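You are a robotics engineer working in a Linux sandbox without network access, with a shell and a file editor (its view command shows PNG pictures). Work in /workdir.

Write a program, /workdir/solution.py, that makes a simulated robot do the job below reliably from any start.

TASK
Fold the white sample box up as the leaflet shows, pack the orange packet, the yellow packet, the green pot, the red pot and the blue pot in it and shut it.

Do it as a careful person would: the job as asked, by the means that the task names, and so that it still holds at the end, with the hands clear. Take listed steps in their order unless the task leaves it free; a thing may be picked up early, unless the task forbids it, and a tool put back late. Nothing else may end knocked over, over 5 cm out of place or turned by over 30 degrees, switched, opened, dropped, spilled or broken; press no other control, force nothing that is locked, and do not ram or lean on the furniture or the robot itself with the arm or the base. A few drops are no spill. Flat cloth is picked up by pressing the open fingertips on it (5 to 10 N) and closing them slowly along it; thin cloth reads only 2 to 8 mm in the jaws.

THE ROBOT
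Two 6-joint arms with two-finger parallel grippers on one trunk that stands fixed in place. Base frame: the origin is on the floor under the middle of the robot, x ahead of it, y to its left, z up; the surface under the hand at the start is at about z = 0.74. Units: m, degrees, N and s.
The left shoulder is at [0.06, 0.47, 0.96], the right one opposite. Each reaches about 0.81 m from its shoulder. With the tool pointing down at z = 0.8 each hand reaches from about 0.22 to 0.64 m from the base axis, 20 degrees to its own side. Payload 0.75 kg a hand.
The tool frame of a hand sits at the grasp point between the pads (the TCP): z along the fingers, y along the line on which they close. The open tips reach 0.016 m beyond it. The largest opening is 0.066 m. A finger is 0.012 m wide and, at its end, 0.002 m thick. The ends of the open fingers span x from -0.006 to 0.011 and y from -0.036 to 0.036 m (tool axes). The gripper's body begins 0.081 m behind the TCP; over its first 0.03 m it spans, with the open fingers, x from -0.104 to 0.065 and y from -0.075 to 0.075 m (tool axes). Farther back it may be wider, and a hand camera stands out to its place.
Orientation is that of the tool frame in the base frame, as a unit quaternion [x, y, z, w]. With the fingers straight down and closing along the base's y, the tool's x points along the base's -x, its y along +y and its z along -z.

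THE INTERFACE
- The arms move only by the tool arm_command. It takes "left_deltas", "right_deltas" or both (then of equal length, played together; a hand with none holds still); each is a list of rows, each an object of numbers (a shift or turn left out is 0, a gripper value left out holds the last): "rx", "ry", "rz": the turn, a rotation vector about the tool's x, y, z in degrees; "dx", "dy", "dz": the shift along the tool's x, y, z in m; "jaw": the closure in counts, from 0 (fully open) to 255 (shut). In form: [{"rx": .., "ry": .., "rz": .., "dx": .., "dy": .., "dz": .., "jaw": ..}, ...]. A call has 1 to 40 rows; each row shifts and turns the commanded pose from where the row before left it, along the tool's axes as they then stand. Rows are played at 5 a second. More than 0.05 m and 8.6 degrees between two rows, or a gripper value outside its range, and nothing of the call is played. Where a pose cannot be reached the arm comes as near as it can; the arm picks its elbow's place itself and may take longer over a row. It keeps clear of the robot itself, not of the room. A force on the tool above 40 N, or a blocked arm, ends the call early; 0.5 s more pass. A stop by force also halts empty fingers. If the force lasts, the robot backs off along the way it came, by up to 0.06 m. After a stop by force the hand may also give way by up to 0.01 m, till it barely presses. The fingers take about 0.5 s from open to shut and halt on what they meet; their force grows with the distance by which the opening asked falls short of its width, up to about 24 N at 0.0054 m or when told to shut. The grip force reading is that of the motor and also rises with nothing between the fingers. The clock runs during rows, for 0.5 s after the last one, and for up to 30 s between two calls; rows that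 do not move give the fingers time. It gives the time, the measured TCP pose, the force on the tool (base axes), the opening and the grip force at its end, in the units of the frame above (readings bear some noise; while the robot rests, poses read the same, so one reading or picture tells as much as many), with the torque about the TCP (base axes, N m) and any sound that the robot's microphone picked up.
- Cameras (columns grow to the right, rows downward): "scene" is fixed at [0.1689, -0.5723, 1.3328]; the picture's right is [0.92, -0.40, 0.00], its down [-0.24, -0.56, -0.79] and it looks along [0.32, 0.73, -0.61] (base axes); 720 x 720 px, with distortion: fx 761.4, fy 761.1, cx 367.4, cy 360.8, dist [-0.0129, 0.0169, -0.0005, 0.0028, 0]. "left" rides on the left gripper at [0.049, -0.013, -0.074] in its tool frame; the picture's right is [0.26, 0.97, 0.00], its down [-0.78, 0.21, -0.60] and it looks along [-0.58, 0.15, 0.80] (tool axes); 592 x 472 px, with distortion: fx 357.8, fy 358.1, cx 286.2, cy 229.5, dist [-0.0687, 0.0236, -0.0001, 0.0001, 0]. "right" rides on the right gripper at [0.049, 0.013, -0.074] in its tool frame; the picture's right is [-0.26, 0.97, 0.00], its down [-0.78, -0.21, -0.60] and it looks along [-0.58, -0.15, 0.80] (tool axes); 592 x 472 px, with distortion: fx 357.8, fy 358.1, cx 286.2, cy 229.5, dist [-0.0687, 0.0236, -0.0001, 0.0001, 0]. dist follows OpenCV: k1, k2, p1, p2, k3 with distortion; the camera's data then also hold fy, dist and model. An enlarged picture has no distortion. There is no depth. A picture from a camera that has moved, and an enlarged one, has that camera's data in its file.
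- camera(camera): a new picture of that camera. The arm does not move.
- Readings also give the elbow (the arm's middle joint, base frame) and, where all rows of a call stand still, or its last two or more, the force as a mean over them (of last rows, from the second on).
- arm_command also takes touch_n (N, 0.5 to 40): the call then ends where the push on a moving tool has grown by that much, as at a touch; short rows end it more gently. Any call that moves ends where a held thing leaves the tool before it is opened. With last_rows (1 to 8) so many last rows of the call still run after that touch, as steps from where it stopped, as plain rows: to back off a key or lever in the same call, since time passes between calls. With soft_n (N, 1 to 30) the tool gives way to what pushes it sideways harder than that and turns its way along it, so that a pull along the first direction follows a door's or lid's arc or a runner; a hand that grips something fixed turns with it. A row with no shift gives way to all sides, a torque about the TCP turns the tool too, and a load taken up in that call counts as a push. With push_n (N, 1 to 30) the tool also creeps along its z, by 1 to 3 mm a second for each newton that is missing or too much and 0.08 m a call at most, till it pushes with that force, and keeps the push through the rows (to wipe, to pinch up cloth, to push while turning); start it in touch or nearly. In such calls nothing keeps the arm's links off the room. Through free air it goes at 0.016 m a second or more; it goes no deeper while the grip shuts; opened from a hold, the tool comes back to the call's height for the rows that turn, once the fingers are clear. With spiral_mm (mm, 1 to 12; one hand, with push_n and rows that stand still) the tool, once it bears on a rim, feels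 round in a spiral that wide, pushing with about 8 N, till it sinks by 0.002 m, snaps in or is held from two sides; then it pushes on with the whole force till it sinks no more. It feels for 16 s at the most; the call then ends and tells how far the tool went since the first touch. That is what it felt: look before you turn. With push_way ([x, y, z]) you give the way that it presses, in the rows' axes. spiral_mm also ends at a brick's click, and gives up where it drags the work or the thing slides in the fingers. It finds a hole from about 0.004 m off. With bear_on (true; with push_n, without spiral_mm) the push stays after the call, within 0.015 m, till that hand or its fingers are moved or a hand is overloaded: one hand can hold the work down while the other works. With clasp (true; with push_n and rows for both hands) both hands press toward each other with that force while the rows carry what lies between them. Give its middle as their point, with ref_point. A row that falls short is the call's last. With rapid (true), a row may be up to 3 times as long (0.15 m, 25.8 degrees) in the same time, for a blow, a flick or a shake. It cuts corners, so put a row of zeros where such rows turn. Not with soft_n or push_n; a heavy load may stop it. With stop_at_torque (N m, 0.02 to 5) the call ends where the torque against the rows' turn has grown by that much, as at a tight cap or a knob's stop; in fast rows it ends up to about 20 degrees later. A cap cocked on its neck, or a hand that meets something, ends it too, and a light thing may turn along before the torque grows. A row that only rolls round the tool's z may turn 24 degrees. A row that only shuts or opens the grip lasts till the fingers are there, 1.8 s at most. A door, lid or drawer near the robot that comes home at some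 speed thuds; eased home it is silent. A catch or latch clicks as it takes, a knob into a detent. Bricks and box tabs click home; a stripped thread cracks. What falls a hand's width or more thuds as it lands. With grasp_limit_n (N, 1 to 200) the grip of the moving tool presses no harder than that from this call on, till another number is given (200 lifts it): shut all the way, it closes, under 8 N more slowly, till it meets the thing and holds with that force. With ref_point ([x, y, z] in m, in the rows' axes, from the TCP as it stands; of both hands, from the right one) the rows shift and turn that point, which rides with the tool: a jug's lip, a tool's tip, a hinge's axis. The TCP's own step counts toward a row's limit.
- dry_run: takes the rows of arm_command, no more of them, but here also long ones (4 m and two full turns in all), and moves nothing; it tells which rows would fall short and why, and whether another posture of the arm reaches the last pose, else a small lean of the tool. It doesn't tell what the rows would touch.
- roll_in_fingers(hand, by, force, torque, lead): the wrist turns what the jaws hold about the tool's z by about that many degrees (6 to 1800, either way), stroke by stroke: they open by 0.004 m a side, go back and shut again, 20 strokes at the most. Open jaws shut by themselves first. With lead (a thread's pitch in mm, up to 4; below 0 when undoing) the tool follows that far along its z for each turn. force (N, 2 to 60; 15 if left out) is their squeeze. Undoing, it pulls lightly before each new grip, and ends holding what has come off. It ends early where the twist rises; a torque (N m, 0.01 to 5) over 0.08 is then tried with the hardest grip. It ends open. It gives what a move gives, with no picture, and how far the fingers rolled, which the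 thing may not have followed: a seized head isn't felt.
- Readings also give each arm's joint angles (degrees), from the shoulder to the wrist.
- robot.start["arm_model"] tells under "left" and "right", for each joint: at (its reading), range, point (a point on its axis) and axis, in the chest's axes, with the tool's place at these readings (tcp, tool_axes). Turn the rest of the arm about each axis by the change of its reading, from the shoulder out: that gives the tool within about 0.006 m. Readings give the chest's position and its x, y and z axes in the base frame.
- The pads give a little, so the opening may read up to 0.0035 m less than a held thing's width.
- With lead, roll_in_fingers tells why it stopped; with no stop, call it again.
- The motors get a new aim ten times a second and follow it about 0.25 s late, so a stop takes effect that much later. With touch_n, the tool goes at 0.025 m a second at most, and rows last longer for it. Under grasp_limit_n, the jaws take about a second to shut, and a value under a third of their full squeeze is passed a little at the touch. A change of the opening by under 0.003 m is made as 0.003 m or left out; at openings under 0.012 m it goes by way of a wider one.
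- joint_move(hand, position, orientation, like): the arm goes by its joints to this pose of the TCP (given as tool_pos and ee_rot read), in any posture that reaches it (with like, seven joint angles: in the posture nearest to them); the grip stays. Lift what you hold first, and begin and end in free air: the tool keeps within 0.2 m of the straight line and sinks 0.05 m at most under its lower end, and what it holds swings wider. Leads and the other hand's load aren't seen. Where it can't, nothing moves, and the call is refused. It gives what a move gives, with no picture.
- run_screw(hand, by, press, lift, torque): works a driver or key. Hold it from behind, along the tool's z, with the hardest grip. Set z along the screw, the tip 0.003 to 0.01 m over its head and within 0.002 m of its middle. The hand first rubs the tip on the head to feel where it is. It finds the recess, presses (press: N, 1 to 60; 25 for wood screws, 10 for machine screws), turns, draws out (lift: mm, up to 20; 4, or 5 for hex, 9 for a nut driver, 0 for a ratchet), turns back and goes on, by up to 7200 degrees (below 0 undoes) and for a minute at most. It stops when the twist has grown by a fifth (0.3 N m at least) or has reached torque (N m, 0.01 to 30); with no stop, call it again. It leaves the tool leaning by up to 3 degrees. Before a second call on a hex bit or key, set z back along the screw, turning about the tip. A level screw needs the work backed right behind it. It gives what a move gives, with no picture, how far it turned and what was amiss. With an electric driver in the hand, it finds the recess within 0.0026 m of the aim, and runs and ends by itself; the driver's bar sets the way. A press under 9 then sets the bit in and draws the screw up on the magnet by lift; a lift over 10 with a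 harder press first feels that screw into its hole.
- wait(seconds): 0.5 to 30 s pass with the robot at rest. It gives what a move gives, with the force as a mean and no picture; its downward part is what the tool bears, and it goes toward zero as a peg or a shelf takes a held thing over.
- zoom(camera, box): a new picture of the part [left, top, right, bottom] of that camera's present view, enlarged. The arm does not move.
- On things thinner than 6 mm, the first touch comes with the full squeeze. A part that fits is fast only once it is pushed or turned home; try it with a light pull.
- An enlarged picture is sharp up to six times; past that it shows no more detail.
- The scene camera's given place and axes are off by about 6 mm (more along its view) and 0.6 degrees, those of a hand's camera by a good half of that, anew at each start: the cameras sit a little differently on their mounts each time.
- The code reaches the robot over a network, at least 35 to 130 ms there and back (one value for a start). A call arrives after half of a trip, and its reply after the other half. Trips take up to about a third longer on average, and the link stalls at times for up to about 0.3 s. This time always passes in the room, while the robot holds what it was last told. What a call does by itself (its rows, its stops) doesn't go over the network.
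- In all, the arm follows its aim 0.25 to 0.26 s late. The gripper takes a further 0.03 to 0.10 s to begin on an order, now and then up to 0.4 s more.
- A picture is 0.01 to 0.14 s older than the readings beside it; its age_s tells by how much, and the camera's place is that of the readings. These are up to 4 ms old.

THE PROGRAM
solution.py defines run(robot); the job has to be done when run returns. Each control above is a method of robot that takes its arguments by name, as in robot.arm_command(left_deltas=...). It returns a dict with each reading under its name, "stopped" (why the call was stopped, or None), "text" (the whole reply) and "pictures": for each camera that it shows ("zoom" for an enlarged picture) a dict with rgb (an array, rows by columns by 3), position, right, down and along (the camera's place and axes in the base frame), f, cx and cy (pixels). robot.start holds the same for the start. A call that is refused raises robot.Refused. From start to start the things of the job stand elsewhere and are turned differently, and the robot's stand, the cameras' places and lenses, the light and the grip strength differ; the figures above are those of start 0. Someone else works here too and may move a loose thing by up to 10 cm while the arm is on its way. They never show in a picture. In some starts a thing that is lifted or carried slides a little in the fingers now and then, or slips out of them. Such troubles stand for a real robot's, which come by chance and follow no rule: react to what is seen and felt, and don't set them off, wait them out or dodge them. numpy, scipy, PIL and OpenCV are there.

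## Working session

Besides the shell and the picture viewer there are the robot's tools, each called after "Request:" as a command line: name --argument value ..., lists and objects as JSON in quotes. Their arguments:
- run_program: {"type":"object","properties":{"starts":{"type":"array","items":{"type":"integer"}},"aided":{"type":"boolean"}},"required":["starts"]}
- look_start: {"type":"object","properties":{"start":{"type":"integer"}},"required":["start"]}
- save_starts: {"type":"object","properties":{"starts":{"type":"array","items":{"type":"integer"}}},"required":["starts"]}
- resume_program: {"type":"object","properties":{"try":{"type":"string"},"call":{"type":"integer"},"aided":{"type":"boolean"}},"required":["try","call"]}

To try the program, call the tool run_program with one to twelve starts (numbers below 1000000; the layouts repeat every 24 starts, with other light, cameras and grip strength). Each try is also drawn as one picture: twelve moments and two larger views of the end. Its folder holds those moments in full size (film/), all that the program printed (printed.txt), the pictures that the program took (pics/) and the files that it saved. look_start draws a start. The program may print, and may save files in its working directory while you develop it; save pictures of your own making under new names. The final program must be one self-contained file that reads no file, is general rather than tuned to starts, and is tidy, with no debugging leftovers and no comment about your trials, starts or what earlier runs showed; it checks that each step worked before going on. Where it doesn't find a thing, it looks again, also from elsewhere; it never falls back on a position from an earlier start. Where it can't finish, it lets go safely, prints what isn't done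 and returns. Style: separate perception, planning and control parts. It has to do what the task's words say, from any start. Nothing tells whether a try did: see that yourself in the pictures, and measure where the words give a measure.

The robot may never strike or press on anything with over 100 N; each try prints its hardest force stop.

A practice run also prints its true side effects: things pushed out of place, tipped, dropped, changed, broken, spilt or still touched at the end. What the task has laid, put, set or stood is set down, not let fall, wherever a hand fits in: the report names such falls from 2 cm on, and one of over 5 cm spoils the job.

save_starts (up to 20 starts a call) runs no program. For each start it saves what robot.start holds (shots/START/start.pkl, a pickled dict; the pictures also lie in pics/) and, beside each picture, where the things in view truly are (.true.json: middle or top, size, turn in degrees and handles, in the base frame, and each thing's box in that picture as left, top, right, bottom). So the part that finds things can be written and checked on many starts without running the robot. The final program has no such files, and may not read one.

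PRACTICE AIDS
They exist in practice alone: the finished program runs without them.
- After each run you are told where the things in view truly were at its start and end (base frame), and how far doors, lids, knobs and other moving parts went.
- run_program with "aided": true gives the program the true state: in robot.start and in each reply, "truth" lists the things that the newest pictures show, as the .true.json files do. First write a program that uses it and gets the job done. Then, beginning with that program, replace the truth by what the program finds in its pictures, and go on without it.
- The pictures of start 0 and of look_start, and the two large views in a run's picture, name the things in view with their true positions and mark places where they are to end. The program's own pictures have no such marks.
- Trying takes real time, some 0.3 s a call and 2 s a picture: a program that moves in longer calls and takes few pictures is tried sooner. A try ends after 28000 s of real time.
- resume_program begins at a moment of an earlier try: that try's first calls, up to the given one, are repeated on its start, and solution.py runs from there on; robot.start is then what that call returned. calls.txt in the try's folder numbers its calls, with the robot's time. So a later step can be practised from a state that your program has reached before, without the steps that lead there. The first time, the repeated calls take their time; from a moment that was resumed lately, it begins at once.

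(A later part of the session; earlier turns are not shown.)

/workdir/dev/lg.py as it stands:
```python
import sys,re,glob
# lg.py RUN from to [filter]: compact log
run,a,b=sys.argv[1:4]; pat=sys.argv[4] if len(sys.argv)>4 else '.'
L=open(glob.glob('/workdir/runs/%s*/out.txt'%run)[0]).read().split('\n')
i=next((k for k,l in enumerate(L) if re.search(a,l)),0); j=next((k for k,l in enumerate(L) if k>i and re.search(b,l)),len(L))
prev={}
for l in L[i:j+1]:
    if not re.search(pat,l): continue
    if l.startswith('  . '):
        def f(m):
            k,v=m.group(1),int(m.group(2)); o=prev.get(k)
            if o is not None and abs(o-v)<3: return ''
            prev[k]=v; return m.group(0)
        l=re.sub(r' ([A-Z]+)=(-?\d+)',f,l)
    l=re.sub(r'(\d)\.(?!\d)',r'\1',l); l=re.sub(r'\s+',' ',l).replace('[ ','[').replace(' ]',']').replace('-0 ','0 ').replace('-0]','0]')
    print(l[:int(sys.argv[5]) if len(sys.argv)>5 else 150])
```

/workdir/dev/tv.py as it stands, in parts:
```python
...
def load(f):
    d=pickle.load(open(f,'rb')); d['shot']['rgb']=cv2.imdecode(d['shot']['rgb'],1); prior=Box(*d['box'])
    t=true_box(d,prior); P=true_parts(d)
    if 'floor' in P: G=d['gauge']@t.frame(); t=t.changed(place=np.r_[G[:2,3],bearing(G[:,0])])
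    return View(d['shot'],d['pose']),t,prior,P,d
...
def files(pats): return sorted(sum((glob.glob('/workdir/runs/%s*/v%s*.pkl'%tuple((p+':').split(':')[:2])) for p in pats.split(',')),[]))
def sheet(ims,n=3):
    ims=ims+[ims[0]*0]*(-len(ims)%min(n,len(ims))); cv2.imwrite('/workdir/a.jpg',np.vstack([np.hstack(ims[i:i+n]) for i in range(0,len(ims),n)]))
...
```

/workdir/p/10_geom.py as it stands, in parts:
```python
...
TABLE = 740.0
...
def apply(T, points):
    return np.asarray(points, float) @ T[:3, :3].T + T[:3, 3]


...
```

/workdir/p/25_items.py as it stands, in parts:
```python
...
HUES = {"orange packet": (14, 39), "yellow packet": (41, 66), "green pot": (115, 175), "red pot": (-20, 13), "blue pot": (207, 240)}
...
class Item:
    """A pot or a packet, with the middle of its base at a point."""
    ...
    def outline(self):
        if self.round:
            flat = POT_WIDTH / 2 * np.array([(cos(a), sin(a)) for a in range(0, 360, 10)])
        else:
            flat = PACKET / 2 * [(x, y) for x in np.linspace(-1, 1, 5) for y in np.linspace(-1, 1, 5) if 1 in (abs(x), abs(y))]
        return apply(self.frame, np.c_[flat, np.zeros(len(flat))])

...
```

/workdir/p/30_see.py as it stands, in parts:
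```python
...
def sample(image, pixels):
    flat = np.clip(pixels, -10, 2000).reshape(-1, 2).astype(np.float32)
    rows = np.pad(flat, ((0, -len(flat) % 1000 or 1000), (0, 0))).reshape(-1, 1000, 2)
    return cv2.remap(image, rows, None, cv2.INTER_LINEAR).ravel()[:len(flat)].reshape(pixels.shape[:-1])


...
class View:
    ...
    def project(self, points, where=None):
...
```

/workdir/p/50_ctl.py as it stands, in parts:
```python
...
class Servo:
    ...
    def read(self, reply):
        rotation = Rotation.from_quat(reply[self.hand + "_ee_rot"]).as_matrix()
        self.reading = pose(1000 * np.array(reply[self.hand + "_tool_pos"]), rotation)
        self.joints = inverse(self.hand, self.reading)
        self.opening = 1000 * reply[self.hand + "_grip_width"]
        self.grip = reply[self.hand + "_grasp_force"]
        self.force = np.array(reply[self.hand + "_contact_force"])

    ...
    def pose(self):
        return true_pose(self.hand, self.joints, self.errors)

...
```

```bash
cd /workdir; for s in 0 4 11 21; do echo "--- $s"; python3 dev/lg.py 078_start$s 'DONE fold_front' 'DONE lock' ' (push|press|-[0-9]+,[0-9]+|squeeze|slide|away|down|pin) |SETB|TEXT|LOST' 140 | sed 's/ l tip//; s/ @.*//; s/^ \. //' ; done
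```

```text
--- 0
pin r tip [-0.4 -44.9 2.5] miss [0 0 2] F [6 8 29] w0.0 g19 EFB=90 ENB=90 SF=75 SN=85 EFF=71 ENF=69
push [-3.3 -2.3 71.6] miss [-2 2 0] F [3 4 2] w50.6 g0 WT=75 IW=4 FW=58 EFF=77 ENF=79 SF=72
press [-14.7 -2.2 52.2] miss [-1 2 0] F [4 5 16] w52.7 g4 WT=101 IW=9 EFF=96 ENF=88 SF=89
press [-13.9 -2.2 52.6] miss [-1 2 2] F [1 -1 0] w51.1 g0
-25,55 [-19.4 -3.3 51.5] miss [-5 3 2] F [6 4 -2] w42.1 g17 WT=97 IW=12 FW=65
-32,55 [-29.6 -3.7 57.9] miss [-3 4 -3] F [5 -1 -5] w48.8 g4 WT=86 IW=5 FW=78 EFF=90 SF=86
-32,50 [-30.4 -3.4 52.5] miss [-2 4 -2] F [3 -4 0] w44.4 g4 WT=90 FW=81 EFF=93
-32,42 [-34.2 2.7 46.6] miss [2 -2 -4] F [-1 -4 1] w39.1 g1 WT=93 FW=90 EFF=90 SF=90
-31,32 [-33.4 8.2 33.6] miss [3 -8 -2] F [1 0 7] w34.5 g1 WT=98 IW=26
-31,21 [-34.8 9.3 22.6] miss [4 -9 -2] F [0 1 6] w34.3 g1 IW=39
squeeze [-4.2 3.7 16.9] miss [1 -4 5] F [-5 -4 -13] w8.5 g22 tab[-6.3 1.9]IW=110 WT=70 BW=2
slide [-4.2 3.6 11.1] miss [1 -4 -1] F [0 1 5] w8.7 g10 tab[-6.4 1.6]IW=107 WT=73
 TEXT 540 ['heard: click, click']
slide [-4.1 3.7 9.8] miss [1 -4 0] F [-3 1 14] w9.0 g11 tab[-6.4 0.7]IW=100 WT=81
away [-4.7 -2.5 81.5] miss [1 2 -7] F [2 2 -1] w29.9 g0 tab[-7.5 0.7]WT=82 IW=98
--- 4
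pin r tip [-0.5 -45.5 3.4] miss [0 0 1] F [5 8 24] w0.0 g24 EFB=90 ENB=87 SF=74 SN=79 EFF=69 ENF=70
LOOK 037 l m447 372 0.63 LOST [379 86 0] err [-0.3 0.1 0] *FW=33(33) *WT=50(-)
push [-2 -0.8 72.4] miss [-3 1 -1] F [4 4 2] w50.8 g0 WT=72 IW=4 FW=60 EFF=78 ENF=78 SF=71
press [-15.4 -0.9 52.4] miss [0 1 0] F [2 2 13] w51.8 g4 WT=100 IW=9 EFF=96 ENF=94 SF=89
press [-13.8 -1.2 53] miss [-1 1 2] F [0 -3 0] w50.9 g1 EFF=92 ENF=90
-25,55 [-20 -1.8 52.5] miss [-5 2 2] F [5 4 4] w44.5 g8 FW=65
-32,55 [-29.5 -2.1 54.7] miss [-2 2 0] F [7 1 -4] w46.2 g6 WT=85 IW=6 FW=84
-32,50 [-32.9 -2.5 51.6] miss [1 2 -2] F [5 0 -4] w43.9 g4 FW=89 EFF=95 ENF=94
-32,42 [-35.4 1.2 45.9] miss [4 -1 -4] F [-1 -3 2] w39.0 g2 WT=94 EFF=90 ENF=90
-31,32 [-34.7 6.6 34.8] miss [4 -6 -3] F [1 1 8] w35.5 g2 WT=98 IW=24
-31,21 [-36.4 5.7 24.2] miss [6 -5 -3] F [3 3 2] w34.0 g3 IW=39
squeeze [-5.6 6.6 16.1] miss [3 -6 6] F [-5 -2 -13] w8.4 g25 tab[-6.3 1.9]FW=90 IW=110 WT=70 BW=2
slide [-5.3 6.4 8.9] miss [2 -6 1] F [0 3 0] w8.3 g24 tab[-6.3 1.6]FW=90 IW=107 WT=73
slide [-5.2 6.2 8.9] miss [2 -6 1] F [-1 2 13] w8.3 g24 tab[-6.3 1.6]FW=90
away [-6 -1.9 81.2] miss [2 2 -6] F [0 0 -1] w29.6 g0 tab[-7.5 1]WT=78 IW=101
 TEXT 485 ['heard: click, click']
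down [-1.2 77.5 51] miss [1 0 1] F [4 -4 25] w9.2 g0 WT=90 IW=89
SETBACK 492 it found no way there; nothing moved
--- 11
pin r tip [-1.2 -46.5 3.2] miss [1 1 1] F [6 9 27] w0.0 g25 EFB=88 ENB=87 SF=78 SN=77 EFF=72 ENF=70
push [-3.5 -1.9 72.6] miss [-1 2 -1] F [4 4 2] w50.8 g0 WT=75 IW=4 FW=58 EFF=78 ENF=78 SF=74
press [-15.4 -1.9 53.1] miss [0 2 -1] F [5 3 17] w52.2 g4 WT=101 IW=9 EFF=92 ENF=97 SF=90
press [-14.4 -1.6 54.2] miss [-1 2 1] F [0 -2 0] w51.0 g1
-25,55 [-22 -2.8 53.6] miss [-3 3 2] F [5 4 5] w46.0 g4 FW=64
-32,55 [-29.1 -2.7 53.9] miss [-4 3 1] F [4 -2 0] w49.0 g7 WT=97 FW=70
-32,50 [-29.8 -3.1 51.1] miss [-3 3 0] F [8 1 5] w46.4 g11 WT=93 IW=16
-32,42 [-30.8 -2.5 44.7] miss [-2 2 -2] F [7 -3 3] w41.2 g14 WT=68 IW=51 FW=75 EFF=89 ENF=90
-31,32 [-34.1 4.9 29.6] miss [3 -5 3] F [5 -3 0] w36.2 g3 tab[-41.3 18.2]IW=62 FW=87 WT=73
-31,21 [-34.5 4.1 24] miss [4 -4 -3] F [10 5 5] w34.4 g3 tab[-38 14.4]IW=63 WT=77
squeeze [-4 5 14.9] miss [1 -5 7] F [-6 -5 -14] w8.4 g28 tab[-6.3 1.9]FW=90 IW=110 WT=70 BW=3
 TEXT 517 ['stopped in row 2 (right hand): the force on the tool passed its limit at 40 N (the readings are from after the stop); the comman
SETBACK 517 stopped in row 2 (right hand): the force on the tool passed its limit at 40 N (the readings are from after the stop); the comman
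squeeze [-0.9 2.4 19.7] miss [-2 -2 2] F [-2 -3 -3] w8.8 g10 tab[-6.3 0.9]IW=101 FW=90 WT=79 SN=89
 TEXT 531 ['heard: click, click']
slide [-1.2 1.3 11.1] miss [-2 -1 -1] F [4 1 17] w9.0 g11 tab[-6.3 0.8]IW=100
slide [-1.3 1.6 8] miss [-2 -2 2] F [-2 -2 16] w9.0 g11 tab[-6.3 0.8]FW=90 IW=100
away [-3.6 0 73.6] miss [0 0 1] F [0 -1 -2] w29.8 g0 tab[-7.6 0.8]WT=80
--- 21
pin r tip [1.6 -45.4 4.6] miss [-1 0 -1] F [5 6 24] w0.0 g16 EFB=87 ENB=88 SF=78 SN=77 EFF=70 ENF=71
push [-1.7 -2.7 74.7] miss [-3 3 -3] F [4 2 2] w50.7 g0 WT=72 IW=3 FW=58 EFF=78 ENF=77 SF=74
press [-13.2 -2.7 53.5] miss [-3 2 -1] F [-1 -3 11] w53.0 g4 WT=102 IW=9 EFF=88 ENF=95 SF=90
press [-10.1 -1.8 53.7] miss [-5 1 1] F [0 -5 1] w51.1 g0 FW=53 ENF=91
-25,55 [-19.5 -3.2 52.9] miss [-5 3 1] F [7 3 -1] w42.8 g16 WT=98 FW=64 ENF=96
-32,55 [-31.1 -3.8 59.4] miss [-2 4 -4] F [6 -1 -5] w49.2 g4 WT=83 IW=5 FW=81 ENF=92 SF=87
-32,50 [-31.3 -3.4 54.1] miss [-1 3 -4] F [3 -3 0] w45.0 g5 WT=87
-32,42 [-33.9 1.8 45.8] miss [2 -2 -4] F [-4 -4 3] w39.5 g2 WT=95 FW=90 SF=90
-31,32 [-32.5 4.2 36.4] miss [2 -4 -4] F [1 0 7] w35.3 g2 WT=98 IW=22
-31,21 [-35.2 3.3 28.5] miss [4 -3 -7] F [6 3 7] w34.6 g3 IW=32
squeeze [-5.7 6.1 19.9] miss [3 -6 2] F [-5 -2 -8] w15.6 g17 tab[-14.9 2.4]IW=96 WT=75 BW=4
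 TEXT 495 ['stopped in row 4 (right hand): the force on the tool passed its limit at 45 N (the readings are from after the stop); the comman
SETBACK 495 stopped in row 4 (right hand): the force on the tool passed its limit at 45 N (the readings are from after the stop); the comman
LOOK 042 l m500 60 0.18 LOST [367 30 1] err [-6.6 19.9 1.9] FW=89(51) WT=74(58) IW=105(49) SF=89(84) EFF=90(83) SN=88(81) ENF=90(80)
LOOK 043 l m500 167 0.61 LOST [378 32 -1] err [3.7 21.3 0.1] FW=89(51) WT=74(58) IW=105(49) EFF=90(83) SN=89(81) ENF=89(80)
LOOK 044 l m500 158 0.48 LOST [372 33 -1] err [-1.4 22.9 0.3] FW=89(51) WT=74(58) IW=105(49) SF=90(84) EFF=89(83) SN=88(81) ENF=90(80)
pin r tip [-0.5 -44.8 4.7] miss [1 0 -1] F [5 5 24] w0.0 g16 SF=84 SN=81 IW=49 FW=51 EFF=83
push [-5.7 -0.7 73.8] miss [0 1 -2] F [1 2 2] w51.9 g0 WT=58 ENF=80
press [-17.6 0.6 54.9] miss [2 -1 -2] F [-4 -1 11] w53.2 g5 IW=58 FW=56 EFF=86 ENF=89 SF=88
press [-14.7 2.3 53.7] miss [0 -2 1] F [-2 -3 -1] w51.1 g1
-25,55 [-21.5 -1.1 51.8] miss [-3 1 3] F [3 2 1] w44.1 g1 IW=54 FW=71
-32,55 [-29.2 -2.5 53.3] miss [-3 2 2] F [5 -1 0] w48.5 g3 IW=49 FW=76
-32,50 [-31.9 -3.3 50.5] miss [0 3 0] F [4 0 -3] w44.5 g2 FW=83 EFF=89
-32,42 [-31.7 -2 41.9] miss [0 2 0] F [2 -3 -3] w38.4 g4 WT=63 IW=57 FW=86
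-31,32 [-32 -0.5 35.1] miss [1 1 -3] F [6 3 4] w35.0 g3 tab[-43.9 23.3]WT=67 IW=62
-31,21 [-33.6 -0.9 25.9] miss [3 1 -5] F [7 3 5] w34.6 g2 tab[-39.1 16.1]IW=66 WT=72
squeeze [-4.3 6.4 14.3] miss [2 -6 8] F [-6 -3 -11] w8.6 g17 tab[-6.3 1.9]FW=90 IW=110
slide [-4.1 6 7.6] miss [1 -6 2] F [0 1 -3] w8.7 g11 tab[-6.3 1.6]FW=90 IW=107
slide [-4.3 6.2 5.4] miss [1 -6 5] F [-2 0 7] w8.7 g10 tab[-6.3 0.9]FW=90 IW=101 WT=79
away [-5.3 -2.4 81.1] miss [2 2 -6] F [1 0 -1] w30.0 g0 tab[-7.6 0.9]WT=80 FW=90
 TEXT 549 ['heard: click, click']
down [-0.4 78.4 51.1] miss [0 0 1] F [1 -1 24] w10.3 g0 WT=90 IW=89
SETBACK 557 it found no way there; nothing moved
```

```bash
cd /workdir; for s in 4 0 8 11 21; do echo "--- $s"; python3 dev/lg.py 078_start$s 'DONE pack' 'SETBACK 934|DONE shut' . 150 | sed 's/ tip//; s/^ \. //' | grep -v TEXT | head -32; done
```

```text
--- 4
== DONE pack call 856 t 0 real 1627
LOOK 096 r m857 156 0.89 [350 88 1] err [-0.2 -0.8 0] 
pin l [0.4 75.2 54.1] miss [0 -1 1] F [1 -2 25] w39.8 g0 WT=90 FW=89 IW=89 ENF=90 EFF=90 SN=89 SF=89 EFB=90 ENB=86 @348,89,2,1
lift75 r [-48.8 -124.4 217.5] miss [-1 2 2] F [-2 -8 -2] w2.2 g20 FL=41 WN=94 LID=11 @348,90,2,1
LOOK 097 r m876 158 0.86 [349 88 1] err [-0.8 -0.1 0.2] *BW=23(24) *FL=81(82)
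pin l [-0.1 75 54.1] miss [0 -1 1] F [2 -4 27] w39.8 g0 FL=82 @348,90,2,1 tilt1
up r [-0.2 -64.7 161.2] miss [0 0 2] F [-3 -4 0] w50.0 g0 WF=91 @348,90,3,1 tilt1
ajar r [1.9 -26.8 99.4] miss [-2 -1 -3] F [-2 -4 3] w50.0 g0 LID=48 BW=90 @348,90,1,1
65 l [-0.2 112.6 73] miss [0 1 1] F [-2 0 2] w40.1 g0 LID=66 @348,90,1,1
65 r [0.3 -29.1 74.7] miss [0 -1 -1] F [-2 -1 3] w50.0 g0 @348,90,1,1
push l [0.5 71.8 73.5] miss [0 0 1] F [-3 3 0] w40.1 g0 FL=104 @348,90,1,1
push r [0.4 -29.5 73.9] miss [0 0 0] F [-1 -1 4] w50.0 g0 @348,90,1,1
73 l [-1.4 72.6 63.9] miss [1 0 -1] F [1 2 2] w40.1 g0 FL=100 LID=82 BW=86 @348,89,1,1
73 r [0.1 -29.4 64.4] miss [0 1 1] F [-2 -3 4] w50.2 g0 @348,89,1,1
81 l [-2.6 71.7 60.9] miss [3 2 -2] F [0 0 1] w40.1 g0 LID=89 FL=90 @348,89,1,1
81 r [0.4 -26.9 56.6] miss [0 1 1] F [-2 -5 4] w50.2 g0 @348,89,1,1
home r [0.7 -25.7 51.6] miss [-1 0 -4] F [0 -1 24] w49.8 g0 LID=92 BW=90 ENB=90 @347,88,1,1
LOOK 102 r m911 151 0.68 [352 87 1] err [2 -0.9 -0.2] *BW=82(90) *LID=89(92)
LOOK 103 r m911 455 0.76 [351 88 1] err [1.3 0.2 -0.1] *BW=90(90) *LID=85(92)
== DONE shut call 916 t 1781 real 1767
--- 0
== DONE pack call 960 t 0 real 1867
LOOK 111 r m961 161 0.89 [348 87 0] err [-1.2 0 0.1] WT=90(82)
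pin l [-0.1 74.6 54.4] miss [0 0 0] F [2 -4 25] w40.7 g0 tab[-7.6 0.4]WT=84 IW=95 FW=89 ENF=90 EFF=90 SN=90 SF=89 ENB=89 EFB=90 @351,87,2,1
lift75 r [-51.5 -120.9 217.6] miss [1 0 1] F [-3 -8 0] w2.1 g23 WT=91 IW=88 FL=42 WN=92 LID=11 @351,87,2,1
LOOK 112 r m980 163 0.83 [347 88 1] err [-2.1 -0.3 0.4] *BW=24(24) *FL=83(83)
pin l [0.1 74.2 53.8] miss [0 0 1] F [3 -3 26] w40.7 g0 FL=83 @351,88,2,1
up r [4.5 -65.5 166] miss [-4 1 -2] F [-3 -4 0] w49.9 g0 LID=8 WF=96 @351,88,2,1
ajar r [5 -26 101.2] miss [-5 -2 -5] F [-1 -4 3] w49.9 g0 LID=46 BW=90 @351,88,1,1
65 l [-0.5 113.2 73.2] miss [0 0 1] F [-2 1 1] w40.7 g0 LID=66 @351,88,1,1
65 r [1.4 -29.1 74.5] miss [-1 -1 -1] F [2 0 4] w50.1 g0 @351,88,1,1
push l [-0.3 71.3 74.1] miss [0 1 0] F [-2 3 0] w40.7 g0 FL=105 @351,88,1,1
push r [1 -29.4 73.5] miss [-1 0 0] F [2 1 4] w50.1 g1 @351,88,1,1
73 l [-2.3 73.2 63.6] miss [2 0 0] F [1 1 1] w40.7 g0 FL=97 LID=83 BW=86 @350,87,1,1
73 r [0.9 -29.9 63.2] miss [-1 1 2] F [-1 -3 3] w50.1 g1 @350,87,1,1
81 l [-2.6 73.8 61.3] miss [2 0 -2] F [0 0 2] w40.7 g0 LID=89 FL=90 BW=89 @350,87,1,1
81 r [-1.2 -26 55.7] miss [1 0 1] F [-2 -4 2] w49.9 g0 @350,87,1,1
home r [-4.3 -23.7 50.6] miss [4 -2 -3] F [0 -1 23] w50.1 g0 LID=93 FL=87 @350,86,1,1
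LOOK 117 r m1020 323 0.84 [347 87 1] err [-0.5 0.5 0.1] *BW=89(87) *LID=86(88)
LOOK 118 r m1020 499 0.80 [347 87 1] err [-0.8 0.6 0.1] *BW=89(87) *LID=86(88)
== DONE shut call 1025 t 2013 real 2039
--- 8
== DONE pack call 853 t 0 real 1651
LOOK 091 r m854 167 0.89 [349 88 0] err [-0.2 0.3 0] WT=90(81)
pin l [1.1 74 54.4] miss [-1 0 0] F [4 -3 25] w39.9 g0 tab[-7.5 0.5]WT=83 IW=96 FW=89 ENF=90 EFF=90 SN=89 SF=89 EFB=88 ENB=86 @350,87,2,0
lift75 r [-49.9 -120.7 217.5] miss [0 0 1] F [-3 -10 -1] w2.0 g20 WT=90 IW=89 FL=44 WN=91 LID=12 @350,88,2,0
LOOK 092 r m871 163 0.82 [348 89 1] err [-0.4 -0.1 0.2] *BW=23(24) *FL=85(85)
pin l [0 75.1 53.8] miss [0 -1 1] F [1 -4 24] w39.9 g0 FL=85 @349,88,2,0
up r [2.5 -66 164.2] miss [-3 1 -1] F [-3 -4 1] w49.8 g0 LID=9 WF=89 @349,88,2,0
ajar r [3.1 -28.3 99.4] miss [-3 1 -3] F [-3 -5 3] w49.8 g0 LID=48 BW=90 @349,88,1,0
65 l [0.3 113.6 72.9] miss [0 0 1] F [-2 1 2] w39.9 g0 LID=67 @349,89,1,0
65 r [1.8 -29.3 74.2] miss [-2 0 0] F [1 -1 4] w49.8 g0 @349,89,1,0
push l [-0.3 72.4 73.1] miss [0 0 1] F [-2 2 0] w39.9 g0 FL=103 @349,88,1,0
push r [1.7 -29.5 73.5] miss [-2 0 0] F [1 0 3] w49.8 g0 @349,88,1,0
73 l [-2.3 72.7 63.4] miss [2 0 0] F [1 0 1] w39.9 g0 LID=81 BW=87 @349,88,1,0
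73 r [0.9 -28.7 65.2] miss [-1 0 0] F [0 -4 4] w49.5 g0 @349,88,1,0
81 l [-4 71.5 60] miss [4 3 -1] F [1 0 2] w39.9 g0 LID=89 FL=90 ENB=90 @349,88,1,0
81 r [-1.8 -24 56.9] miss [2 -2 0] F [-2 -2 2] w49.8 g0 @349,88,1,0
home r [-1.8 -24.4 51.6] miss [2 -1 -4] F [2 1 22] w49.5 g0 LID=94 FL=86 @348,87,1,0
LOOK 097 r m909 132 0.60 LOST [362 114 1] err [13.8 25.6 0] ?BW=30(53) ?LID=50(57)
LOOK 098 r m909 138 0.62 LOST [292 111 0] err [-56 22.5 0] *BW=30(53) ?LID=51(57)
LOOK 099 r m909 231 0.65 LOST [347 71 1] err [-0.9 -17.8 0.1] *BW=78(53) ?LID=34(57)
SETBACK 915 the box is not clearly seen
LOOK 100 r m919 132 0.65 LOST [362 118 0] err [13.9 29 0] ?BW=69(53) ?LID=-0(57)
LOOK 101 r m919 140 0.63 LOST [292 111 0] err [-56.4 22.4 0] *BW=30(53) ?LID=51(57)
LOOK 102 r m919 573 0.89 [347 90 1] err [-1 1 0.1] *BW=52(53) *LID=58(57)
pin l [-0.7 74.5 53.7] miss [1 0 1] F [2 -3 23] w39.9 g1 LID=57 @349,88,2,0
SETBACK 934 stopped in row 8 (left hand): the force on the tool passed its limit at 52 N (the readings are from after the stop); the commanded pose is
--- 11
== DONE pack call 877 t 0 real 1660
LOOK 091 r m878 155 0.88 [349 88 1] err [1 0 0] WT=90(81)
pin l [1.1 73.1 55.9] miss [-1 1 -1] F [2 -3 23] w39.8 g0 tab[-7.5 0.7]WT=81 IW=98 FW=89 EFF=90 ENF=90 SF=89 SN=89 EFB=88 ENB=87 @353,89,2,1
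lift75 r [-48 -123.9 219.8] miss [-2 2 -1] F [-3 -9 -1] w2.0 g21 tab[-7.6 0.1]WT=86 IW=93 FL=40 WN=94 LID=11 @353,89,2,1
LOOK 092 r m895 148 0.83 [348 89 1] err [-0.2 0 0.2] *BW=23(24) *FL=81(81)
pin l [0.7 73.1 55.3] miss [-1 1 -1] F [0 -2 22] w39.8 g0 tab[-7.6 0.1]WT=86 FL=81 @353,90,2,1
up r [1.5 -67 165.8] miss [-1 2 -2] F [-3 -4 0] w49.6 g0 tab[-7.5 0.1]WT=86 WF=90 @353,90,2,1
ajar r [3.6 -27.5 102] miss [-4 0 -6] F [-2 -4 3] w49.6 g0 tab[-7.5 0.1]LID=47 WT=86 BW=90 @353,90,1,1
65 l [-0.8 113.1 73.9] miss [1 0 0] F [2 -2 -3] w39.8 g0 tab[-7.6 0.1]LID=67 @353,90,1,1
65 r [1 -29.4 74.6] miss [-1 0 -1] F [1 -1 4] w49.6 g0 tab[-7.6 0.1]LID=67 @353,90,1,1
push l [0.8 72.7 73.9] miss [-1 -1 0] F [-1 3 1] w39.8 g0 tab[-7.6 0.1]FL=100 LID=68 @353,90,1,1
push r [0.9 -29.2 73.7] miss [-1 -1 0] F [0 -1 4] w49.6 g0 tab[-7.6 0.1]FL=100 @353,90,1,1
73 l [-1.7 73.7 62.2] miss [2 -1 1] F [0 1 1] w39.8 g0 tab[-7.6 0.1]FL=93 LID=83 BW=86 @353,90,1,1
73 r [0.8 -29.4 63.9] miss [-1 1 1] F [1 -1 3] w49.6 g0 tab[-7.6 0.1]FL=93 @353,90,1,1
81 l [-2.6 73.3 58] miss [3 1 1] F [0 0 1] w39.8 g0 tab[-7.6 0.1]WT=86 LID=90 FL=90 BW=89 @352,90,1,1
81 r [-0.7 -24.9 56.5] miss [1 -1 1] F [-2 -3 2] w49.6 g0 tab[-7.6 0.1]WT=86 @352,90,1,1
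home r [-1.8 -26.1 51.9] miss [2 1 -4] F [1 -1 23] w49.4 g0 LID=94 ENB=90 FL=86 @351,89,1,1
LOOK 097 r m929 108 0.38 LOST [348 93 1] err [2 6 -0.1] *BW=75(88) ?LID=95(94)
LOOK 098 r m929 408 0.70 [348 88 1] err [1.2 0.3 0.1] *BW=89(88) *LID=86(94)
pin l [-0.5 74.9 55.1] miss [1 -1 0] F [2 -4 26] w39.8 g0 tab[-7.6 0.1]WT=86 FL=90 LID=88 @351,88,2,1
up r [1.2 34.2 60.6] miss [-1 0 -3] F [-2 -3 2] w49.6 g0 tab[-7.6 0.1]WT=86 @351,89,2,1
ajar r [1.4 34.4 60.7] miss [-1 0 -3] F [-2 -3 2] w49.6 g0 tab[-7.6 0.1]WT=86 @351,89,2,1
65 l [-0.2 113.5 74] miss [0 0 0] F [1 0 1] w39.8 g0 tab[-7.6 0.1]LID=94 FL=86 @351,89,1,1
65 r [0.8 -29.6 74.4] miss [-1 0 -1] F [-1 -2 2] w49.6 g0 tab[-7.6 0.1]LID=94 @351,89,1,1
push l [1.2 71.4 74.1] miss [-1 1 0] F [0 1 1] w39.8 g0 tab[-7.6 0.1]WT=86 LID=94 @351,89,1,1
push r [0.5 -29.4 73.9] miss [-1 0 0] F [-2 -1 2] w49.6 g0 tab[-7.6 0.1]WT=86 @351,89,1,1
73 l [-1.7 73.8 62.4] miss [2 -1 1] F [0 1 2] w39.8 g0 tab[-7.6 0.1]WT=86 @351,89,1,1
73 r [0.2 -26.9 64.7] miss [0 -1 1] F [1 0 1] w49.6 g0 tab[-7.6 0.1]WT=86 @351,89,1,1
81 l [-1 75 58.4] miss [1 -1 1] F [0 0 2] w39.8 g0 tab[-7.6 0.1]WT=86 @351,89,1,1
81 r [-0.2 -26.7 56.8] miss [0 0 0] F [-2 -2 2] w49.6 g0 tab[-7.6 0.1]WT=86 @351,89,1,1
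home r [-0.6 -26.6 51.8] miss [1 1 -4] F [2 1 23] w49.6 g0 @351,89,1,1
LOOK 103 r m965 210 0.75 [348 88 1] err [1.5 0.1 -0.1] *BW=88(88) *LID=87(95)
--- 21
== DONE pack call 883 t 0 real 1743
LOOK 094 r m884 152 0.87 [348 13 1] err [-0.6 -1.2 0.2] 
pin l [0.5 74 54.7] miss [0 0 0] F [3 -4 22] w40.7 g0 WT=90 FW=89 IW=89 ENF=90 EFF=90 SN=89 SF=89 ENB=88 EFB=87 @352,12,2,0
lift75 r [-50.3 -121.3 218.8] miss [0 0 0] F [-1 -3 0] w2.1 g21 WT=93 IW=86 FL=42 WN=94 LID=12 @352,13,2,0
LOOK 095 r m902 158 0.84 [348 15 1] err [-0.9 -1.2 0.5] *BW=23(24) *FL=82(83)
pin l [0.2 74.9 54.5] miss [0 -1 0] F [3 -3 24] w40.1 g0 FL=83 @352,13,2,0
up r [0.6 -67 163.6] miss [-1 2 0] F [-3 -2 1] w50.2 g0 LID=8 WF=94 @352,14,2,0
ajar r [2.5 -27.4 100] miss [-2 0 -4] F [-2 -2 3] w50.2 g0 LID=47 BW=90 @352,14,1,0
65 l [1.1 112.3 73.6] miss [-1 1 0] F [-1 2 1] w40.1 g0 LID=67 EFB=90 @352,14,1,0
65 r [1 -28.7 74.7] miss [-1 -1 -1] F [1 1 4] w50.0 g0 @352,14,1,0
push l [-1.1 72.2 73.3] miss [1 0 1] F [-2 3 1] w40.1 g0 FL=104 LID=72 @352,14,1,0
push r [0.7 -30.3 73] miss [-1 1 1] F [-1 0 3] w50.2 g0 @352,14,1,0
73 l [-3.6 73.7 62.8] miss [3 -1 0] F [0 0 2] w40.1 g0 LID=86 FL=91 BW=87 @351,11,1,0
73 r [-2.9 -27.5 62.7] miss [3 -1 3] F [-2 -1 1] w50.2 g0 @351,11,1,0
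81 l [-6 74.5 58.3] miss [6 0 1] F [-1 1 1] w40.1 g0 LID=92 FL=88 @351,11,1,0
81 r [-2.6 -24.3 56.7] miss [3 -2 1] F [-4 -2 4] w50.0 g0 @351,11,1,0
home r [-1.5 -24.4 53] miss [1 -1 -5] F [-1 -2 24] w50.2 g0 LID=95 FL=85 @351,11,1,0
LOOK 100 r m939 211 0.74 [349 12 1] err [1.7 0.1 0] *BW=88(88) *LID=86(95)
LOOK 101 r m939 431 0.71 [349 12 1] err [1.4 0.3 0] *BW=88(88) *LID=87(95)
pin l [1.1 74.1 54.2] miss [-1 0 0] F [4 -4 26] w39.7 g0 @350,10,2,0 tilt1
up r [1.4 34.4 57.5] miss [-1 0 -1] F [-3 -3 2] w50.5 g0 @350,10,2,0 tilt1
ajar r [1.5 34.5 57.5] miss [-1 0 -1] F [-2 -3 2] w50.5 g0 @350,10,2,0 tilt1
65 l [-1.1 112.6 74.2] miss [1 1 0] F [3 -2 -2] w40.1 g0 @350,11,1,0
65 r [-0.4 -30.5 73] miss [0 1 1] F [-2 -3 1] w50.5 g0 @350,11,1,0
push l [0.6 70.5 74.7] miss [-1 2 -1] F [-1 0 2] w40.1 g0 @350,11,1,0
push r [-0.7 -30.2 72.8] miss [1 0 1] F [-2 -1 2] w50.5 g0 @350,11,1,0
73 l [-3.9 76.1 57.6] miss [4 -3 5] F [-2 1 1] w40.1 g0 @350,11,1,0
73 r [-0.9 -28.2 64.3] miss [1 0 1] F [-2 -1 1] w50.5 g0 @350,11,1,0
81 l [-3 76.8 54.6] miss [3 -3 4] F [-2 0 2] w39.9 g0 @350,11,1,0
81 r [0 -26.2 57] miss [0 0 0] F [-3 -2 1] w50.5 g0 @350,11,1,0
home r [1.5 -25.5 53.3] miss [-1 0 -5] F [1 -1 24] w50.5 g0 @350,11,1,0
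LOOK 106 r m979 213 0.73 [348 13 1] err [1.5 0.5 0.1] *BW=88(88) *LID=87(95)
```

```bash
cd /workdir; python3 dev/tv.py show 078_start0:117,078_start21:100,078_start21:101,078_start8:097 0.67
```

```text
(no output)
```

View /workdir/a.jpg

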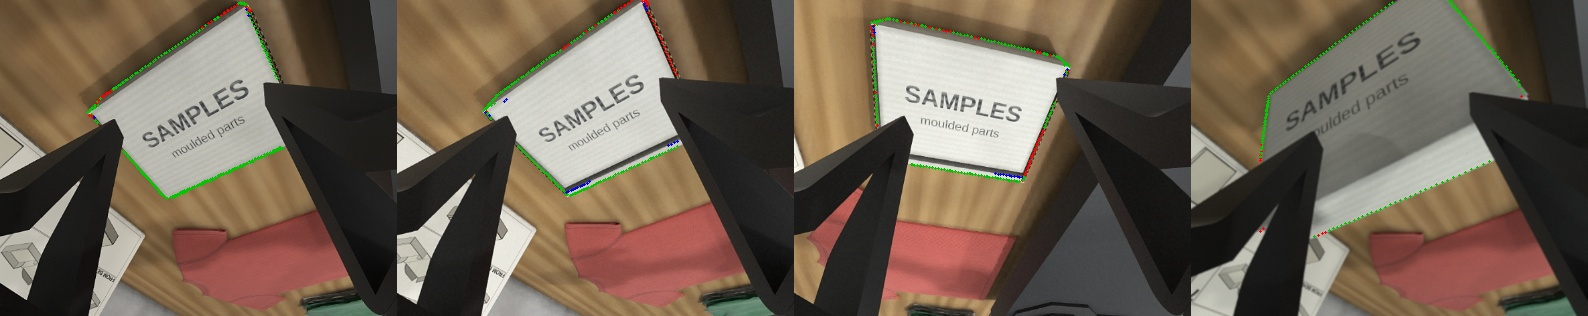

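```bash
cd /workdir; sed -n 926,936p runs/078_start8/calls.txt | cut -c1-170; ls runs/078_start8/film; python3 -c "
import cv2,glob
f=sorted(glob.glob('runs/078_start8/film/*'))
im=[cv2.imread(x) for x in f[-2:]]
import numpy as np
cv2.imwrite('a.jpg',np.hstack([cv2.resize(i,(int(i.shape[1]*500/i.shape[0]),500)) for i in im]))"
```

```text
926 1892.7 s arm_command
927 1895.5 s arm_command
928 1896.6 s arm_command
929 1898.0 s arm_command
930 1899.2 s arm_command
931 1900.4 s arm_command
932 1904.4 s arm_command
933 1907.0 s arm_command
934 1909.2 s arm_command
935 1911.9 s arm_command
936 1912.7 s joint_move
00_0s.png
01_50s.png
02_98s.png
03_166s.png
04_265s.png
05_421s.png
06_742s.png
07_916s.png
08_1137s.png
09_1411s.png
10_1737s.png
11_2044s.png
```

View /workdir/a.jpg

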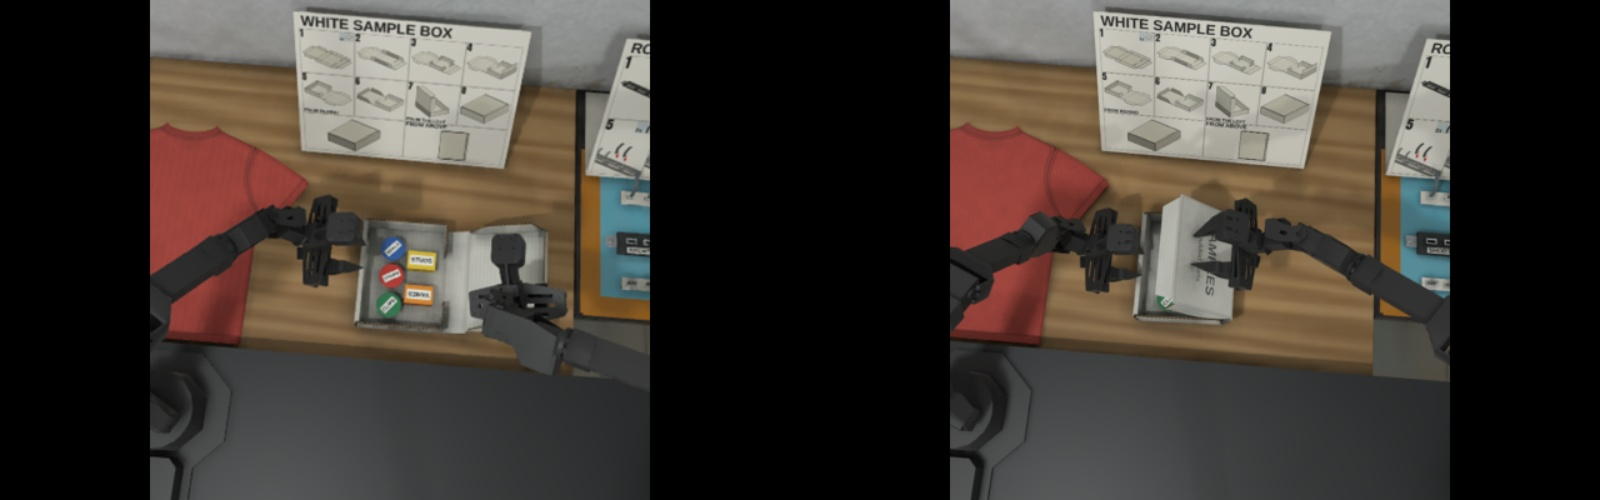

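```bash
cd /workdir; python3 dev/lg.py 078_start15 'DONE draw' 'SETBACK 908' 'carry|items|still|take|set |TEXT' 170 | awk '{k=$0; gsub(/[0-9.-]+/,"",k); if(k!=p) print; p=k}' | cut -c1-150 | head -48
```

```text
 items 055 
 items 056 g [603 190] err [0.9 -0.4] | r [599 115] err [0.9 -1]
 items 057 g [602 191] err [0.1 0.5] | r [598 116] err [0 0] | b [600 25] err [0.3 -0.5]
 items 058 y [606 -147] err [0.2 -0.3] -1 | r [599 117] err [0.6 0.5] | b [601 26] err [1 0.6]
 items 059 o [592 -242] err [0.1 -1.2] 0 | y [606 -146] err [0.2 0.3] -0
carry green pot left offset 330 lean 12 cost 4 [602.19 190.83 740] -> [-58 22 3] -0
 items 060 g [603 190] err [0.9 0]
 still 1.0 0.89
 . take 48 l tip [-0.3 0.4 6.5] miss [1 -1 0] F [0 0 3] w47.0 g5 SF=89 EFF=90 EFB=87 FW=89 IW=88 WT=91 FL=85 @350,92,2,0
 . set l tip [-0.6 -0.7 6.3] miss [1 0 -1] F [-1 -1 2] w47.0 g5 SN=89 ENB=86 @350,92,2,0
 items 063 g [289 113] err [-1.1 0.6]
carry orange packet right offset 180 lean 6 cost 5 [591.52 -241.89 740] -> [-34 -33 3] 90
 items 064 o [591 -241] err [-0.2 -0.7] 0
 still 1.0 1.0
 . take 36 r tip [1.4 4.4 1.5] miss [-1 -4 5] F [-1 -3 0] w35.3 g5 WF=91 @350,92,2,0
 . set r tip [2.8 -1 4.4] miss [-2 1 1] F [2 -1 2] w35.3 g5 @350,92,2,0
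 items 067 o [314 55] err [-0.8 0] 1 | g [290 113] err [-0.8 0.3]
carry red pot left offset 330 lean 24 cost 7 [598.98 116.77 740] -> [58 22 3] -0
 items 068 r [600 116] err [1.3 -0.2]
 still 1.0 1.0
 . take 48 l tip [3.2 -2.2 8] miss [-1 1 -1] F [-4 3 2] w47.0 g7 @350,92,2,0
 . set l tip [0.8 -0.2 7.5] miss [1 -1 -2] F [0 3 4] w47.0 g6 @350,92,1,0
 items 071 o [313 55] err [-1.2 -0.1] 1 | g [289 113] err [-1.1 0.3] | r [403 113] err [-0.7 0.7]
carry yellow packet right offset 270 lean 24 cost 12 [606.35 -146.4 740] -> [34 -33 3] 90
 items 072 y [606 -147] err [-0.3 -0.3] -0
 still 1.0 1.0
 . take 55 r tip [0.7 -3.9 8.3] miss [-1 2 -1] F [-2 4 3] w54.0 g6 @350,92,1,0
 . set r tip [1 -2.8 8] miss [-1 1 -2] F [1 1 3] w54.0 g6 @350,92,1,0
 items 075 o [314 56] err [-0.9 0.1] 1 | y [382 56] err [-0.3 1.3] 0 | g [289 113] err [-0.9 0.4] | r [403 113] err [-0.5 0.8]
carry blue pot left offset 300 lean 42 cost 12 [600.62 25.9 740] -> [20 145 0] -61
 items 076 b [602 24] err [2.3 -1.5]
 still 1.0 0.47
 items 078 
 items 079 b [600 25] err [0.2 -0.3]
 items 081 o [314 55] err [-1 -0.1] 1 | y [382 56] err [-0.5 1] 0 | g [289 113] err [-1.2 0.3] | r [403 113] err [-0.6 0.6]
carry blue pot left offset 315 lean 42 cost 12 [599.86 25.01 740] -> [20 145 0] -69
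 items 082 b [602 24] err [2.4 -0.8]
 still 1.0 0.56
 items 084 
 items 085 b [600 25] err [0.2 -0.2]
 items 087 o [314 56] err [-0.8 0.2] 1 | y [382 56] err [-0.3 1.3] 0 | g [290 113] err [-0.8 0.5] | r [403 114] err [-0.3 0.9]
carry blue pot left offset 315 lean 42 cost 12 [599.87 25.06 740] -> [20 145 0] -69
 items 088 b [602 24] err [2.1 -0.9]
 still 1.0 0.56
 items 090 
 items 091 b [600 25] err [0.4 -0.6]
 items 093 o [313 56] err [-1.5 0.3] 1 | y [382 56] err [-0.9 1.4] 0 | g [289 113] err [-1.4 0.6] | r [402 114] err [-1 0.9]
carry blue pot left offset 330 lean 42 cost 13 [600 24.68 740] -> [20 145 0] -4
```

```bash
cd /workdir; python3 - <<'E'
__name__='m'; exec(open('dev/tv.py').read())
ims=[]
for f in files('078_start15:076,078_start15:077,078_start15:073,078_start15:065'):
    view,tb,prior,P,d=load(f); im=view.shot['rgb'][:,:,::-1].copy()
    for t in d['truth']:
        if t['name'] in HUES:
            it=Item(t['name'],np.r_[apply(d['gauge'],1000*np.array(t['centre']))[:2],TABLE],t['yaw'])
            for p in view.project(it.outline()+21*Z): cv2.circle(im,np.int32(p),2,(0,255,255),-1)
    ims.append(cv2.resize(im,None,fx=.67,fy=.67))
sheet(ims,4)
E
grep -h -E "still|take|  \. set" runs/078*/out.txt | grep -v "still 1.0 0.[45]" | awk '/still/{printf "%s/%s ",$2,$3}' | cut -c1-900
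```

```text
1.0/1.0 1.0/1.0 1.0/1.0 1.0/0.92 0.97/1.0 0.97/1.0 1.0/1.0 1.0/0.94 1.0/0.0 1.0/1.0 1.0/0.86 0.89/1.0 1.0/1.0 1.0/1.0 1.0/1.0 1.0/1.0 1.0/1.0 1.0/0.89 1.0/1.0 1.0/1.0 1.0/1.0 1.0/0.61 1.0/0.61 1.0/0.61 1.0/0.64 1.0/0.64 1.0/0.61 1.0/0.64 1.0/0.61 1.0/0.61 1.0/0.64 1.0/1.0 1.0/1.0 1.0/1.0 1.0/1.0 1.0/1.0 1.0/1.0 1.0/1.0 1.0/1.0 1.0/1.0 1.0/1.0 1.0/1.0 1.0/1.0 1.0/1.0 1.0/1.0 1.0/0.75 1.0/0.83 0.92/1.0 1.0/1.0 0.97/0.83 1.0/1.0 1.0/1.0 1.0/1.0 1.0/1.0 1.0/1.0 1.0/0.94 1.0/1.0 1.0/1.0 0.89/1.0 1.0/1.0 
```

View /workdir/a.jpg

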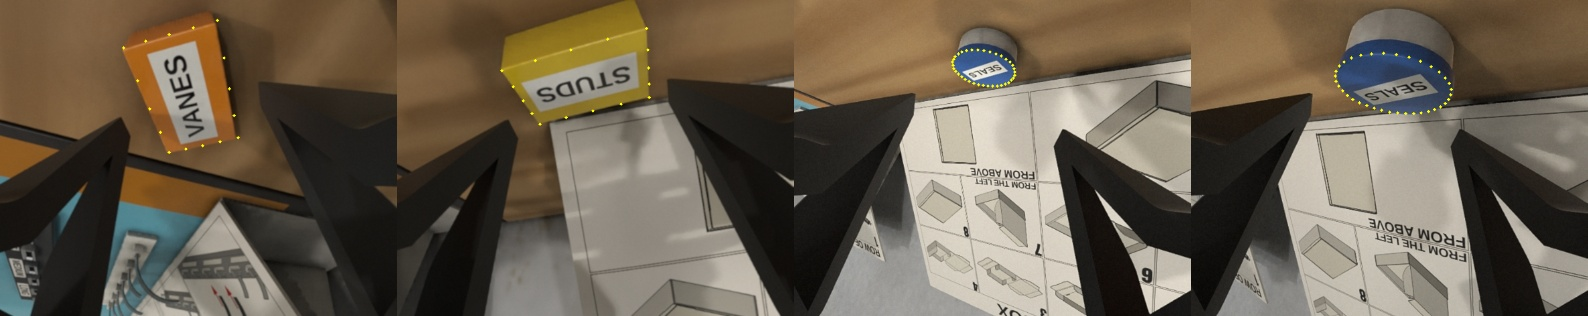

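```bash
cd /workdir; python3 - <<'E'
__name__='m'; exec(open('dev/tv.py').read())
res={}
for f in files('078'):
    if 'hover' not in f: continue
    view,tb,prior,P,d=load(f)
    if '078_start15' in f and int(f.split('/v')[1][:3])>90: continue
    hsv=cv2.split(cv2.cvtColor(view.rgb,cv2.COLOR_RGB2HSV))
    T=[t for t in d['truth'] if t['name'] in HUES]
    c=view.pose[:3,3]+view.pose[:3,2]*110
    t=min(T,key=lambda t:np.linalg.norm(np.array(t['centre'])*1000-c))
    it=Item(t['name'],np.r_[apply(d['gauge'],1000*np.array(t['centre']))[:2],t['centre'][2]*1000-10.3],t['yaw'])
    px=view.project(it.point+0.9*(it.outline()-it.point)+21*Z)
    v=np.array([sample(h,px) for h in hsv]); 
    res.setdefault(t['name'],[]).append(np.r_[np.median(v,1),np.percentile(v[1:],20,axis=1)])
for k,v in res.items():
    v=np.array(v); print(k,len(v),'min',v.min(0),'max',v.max(0))
E
```

```text
red pot 10 min [2.41 0.57 0.56 0.47 0.53] max [3.37 0.7  0.75 0.64 0.68]
blue pot 11 min [217.36   0.47   0.52   0.25   0.49] max [221.03   0.65   0.64   0.6    0.58]
yellow packet 10 min [49.08  0.65  0.73  0.61  0.7 ] max [50.28  0.72  1.08  0.67  1.01]
green pot 9 min [148.39   0.53   0.48   0.31   0.44] max [149.74   0.58   0.7    0.54   0.67]
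orange packet 13 min [26.76  0.34  0.24  0.09  0.18] max [30.14  0.74  1.5   0.69  1.18]
```

```bash
cd /workdir; python3 dev/lg.py 078_start2 'DONE fold_far' 'DONE make' 'haul|LOOK|SETB|carry' 130 | tail -12; echo; python3 dev/lg.py 078_start8 'DONE make' 'DONE fold_near' . 130 | tail -14; echo; for s in 0 2 4 8 11 15 21; do echo -n "$s: "; grep LOOK runs/078_start$s/out.txt | grep -oE "[*?](SF|SN|WN|WF|FL|E[FN][FB])=-?[0-9]+\(-?[0-9]*\)" | sed -E 's/[*]//; s/=(-?[0-9]+)\((-?[0-9]*)\)/ \1 \2/' | awk '{d=$2-$3; if($1!=p) printf " %s:",$1; else printf ","; printf "%s",$2; if(d*d>16) printf "(%s)",$3; p=$1}'; echo; done
```

```text
carry blue pot left offset 300 lean 30 cost 7 [532.77 12.21 740] -> [201.53 174.78 0] -42
carry red pot left offset 315 lean 18 cost 4 [523.47 85.59 740] -> [179.11 244.7 0] -44
carry orange packet right offset 0 lean 12 cost 4 [516.37 -97.91 740] -> [231.08 68.37 0] 58
carry green pot left offset 315 lean 0 cost 0 [472.32 169.15 740] -> [117.63 311.32 0] -41
haul right -50.0 24 [307.81 -83.6 -19.89] [394 15 0]
LOOK 018 r m185 121 0.88 [308 -84 -20] err [-0.1 -1.1 0.2] EFF=-0(-8) EFB=0(-8)
LOOK 019 r m196 119 0.73 [397 40 0] err [3.4 25.3 0.1] *SF=64(79) EFF=-0(-7) EFB=-0(-8)
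haul left 50.0 -24 [396.93 40 0.23] [394 15 0]
LOOK 020 l m199 182 0.88 [394 16 0] err [0.3 0.9 -0.1] SF=64(79) EFF=-0(-7) EFB=-0(-8)
SETBACK 208 the fingers missed the card

LOOK 017 l m173 186 0.98 [394 89 0] err [-1.2 0.5 0] *SN=12(12)
near side left along 0 lean 0
 . pinch o0.3 l tip [-14 -0.8 1.9] miss [0 1 1] F [0 2 24] w59.4 g9 SN=12 @395,88,1,0
 . roll46 o38.5 l tip [-11.5 -0.7 3.6] miss [-1 1 1] F [4 -4 24] w49.2 g5 SN=69 @396,88,1,0
LOOK 018 l m192 184 0.99 [395 89 0] err [-1.3 0.1 0] *SN=37(38)
near side left along 0 lean 0
 TEXT 204 ['stopped in row 18 (left hand): the force on the tool passed its limit at 43 N (the readings are from after the stop); 
SETBACK 204 stopped in row 18 (left hand): the force on the tool passed its limit at 43 N (the readings are from after the stop); 
LOOK 019 l m209 176 0.99 [406 84 -1] err [-1.5 0 -0.1] *SN=42(43)
near side left along 0 lean 0
 . way o19.6 l tip [-23.8 -0.8 3.4] miss [-1 1 1] F [5 -6 31] w22.8 g0 SN=124 @407,83,1,-1
 . to137 w16.8 o14.4 l tip [-23.7 -0.7 3.3] miss [-1 0 0] F [4 -4 24] w15.5 g0 SN=136 ENB=-2 ENF=-2 @407,83,1,-1
LOOK 020 l m223 172 0.98 [408 83 -1] err [-1.5 0.1 -0.1] *SN=79(80)
== DONE fold_near_side call 225 t 0 real 378

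0:  SF:1,5,17 ?SF:16(41) SF:40,79,78 SN:5,15,43,86 SF:77 ENB:90 SF:75 EFB:79,89 SF:76 EFF:70(-) ENF:69(-) SF:88 WN:3 ?WN:15 WN:17,48,91 WF:4,19,51,95 FL:2,18,48,85 EFB:88 ENB:88 SF:88 FL:83
2:  SF:10 ?SF:17(38) SF:39,79,64(79),78 SN:1 SF:77 SN:15,40,81 SF:76 ENB:92 EFB:84,89 EFF:68(-) ENF:69(-)
4:  SF:13 ?SF:19(40) SF:39,79,77 SN:13 ?SN:38 SN:39,80 SF:76 ENB:83,87 SF:75 EFB:82,89 SF:74 EFF:69(-) ENF:70(-) SF:88 WN:17,49,93 WF:17,45,90 FL:17,47,83 EFB:88 ?ENB:85 EFB:88 ENB:86 SF:89 FL:81
8:  SF:13 ?SF:16(39) SF:39,81,79 SN:12,37,42,79 SF:80 ENB:86 SF:78 EFB:85 SF:79 EFF:68(-) ENF:70(-) WN:4 SF:88 ?WN:24 WN:20,48,91 WF:10,40,89 FL:17,48,86 EFB:85 ENB:86 SF:88 EFB:87 SF:88 FL:85
11:  SF:13 ?SF:18(39) SF:40,82,81 ?SN:13 SN:13,39,78 SF:78 ENB:87 SF:78 EFB:88 SF:77 EFF:71(-) ENF:70(-) ?WN:23(18),22,22,47,48 WN:49,93 WF:16,49,89 SF:88 FL:17,49,84 EFB:87 ENB:86 SF:88 FL:81
15:  SF:3,15 ?SF:20(38) SF:37,82,80 SN:11,36,80 SF:80 ENB:86 SF:78 EFB:87 SF:78 EFF:69(-) ENF:70(-) ?WN:15 WN:15,47,94 WF:5,19,49,91 FL:16,46,84 EFB:86 ENB:85 SF:88
21:  SF:4,14 ?SF:18(42) SF:40,83,83 SN:12,36,78 SF:83 ENB:89 EFB:87 EFF:69(-) ENF:71(-) SF:88 ?WN:15 WN:15,47,94 ?WF:17 WF:18,48,93 FL:15,46,85 EFB:86 ENB:87 SF:88 FL:82
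```

```bash
cd /workdir; python3 dev/tv.py show 078_start2:019,078_start2:020,078_start8:008,078_start8:009 0.67; grep -E "LOOK 00[789]" runs/078_start8/out.txt | cut -c1-120
```

```text
LOOK 007 l m97 198 0.99  [336. 149.   4.] err [-1.3  1.  -0. ] ?SF=16(39)
LOOK 008 l m97 389 0.98  [336. 148.   4.] err [-1.2  0.8 -0.1] *SF=39(39)
LOOK 009 l m113 190 0.99  [334. 148.   4.] err [-1.1  0.9 -0.1] *SF=81(82)
```

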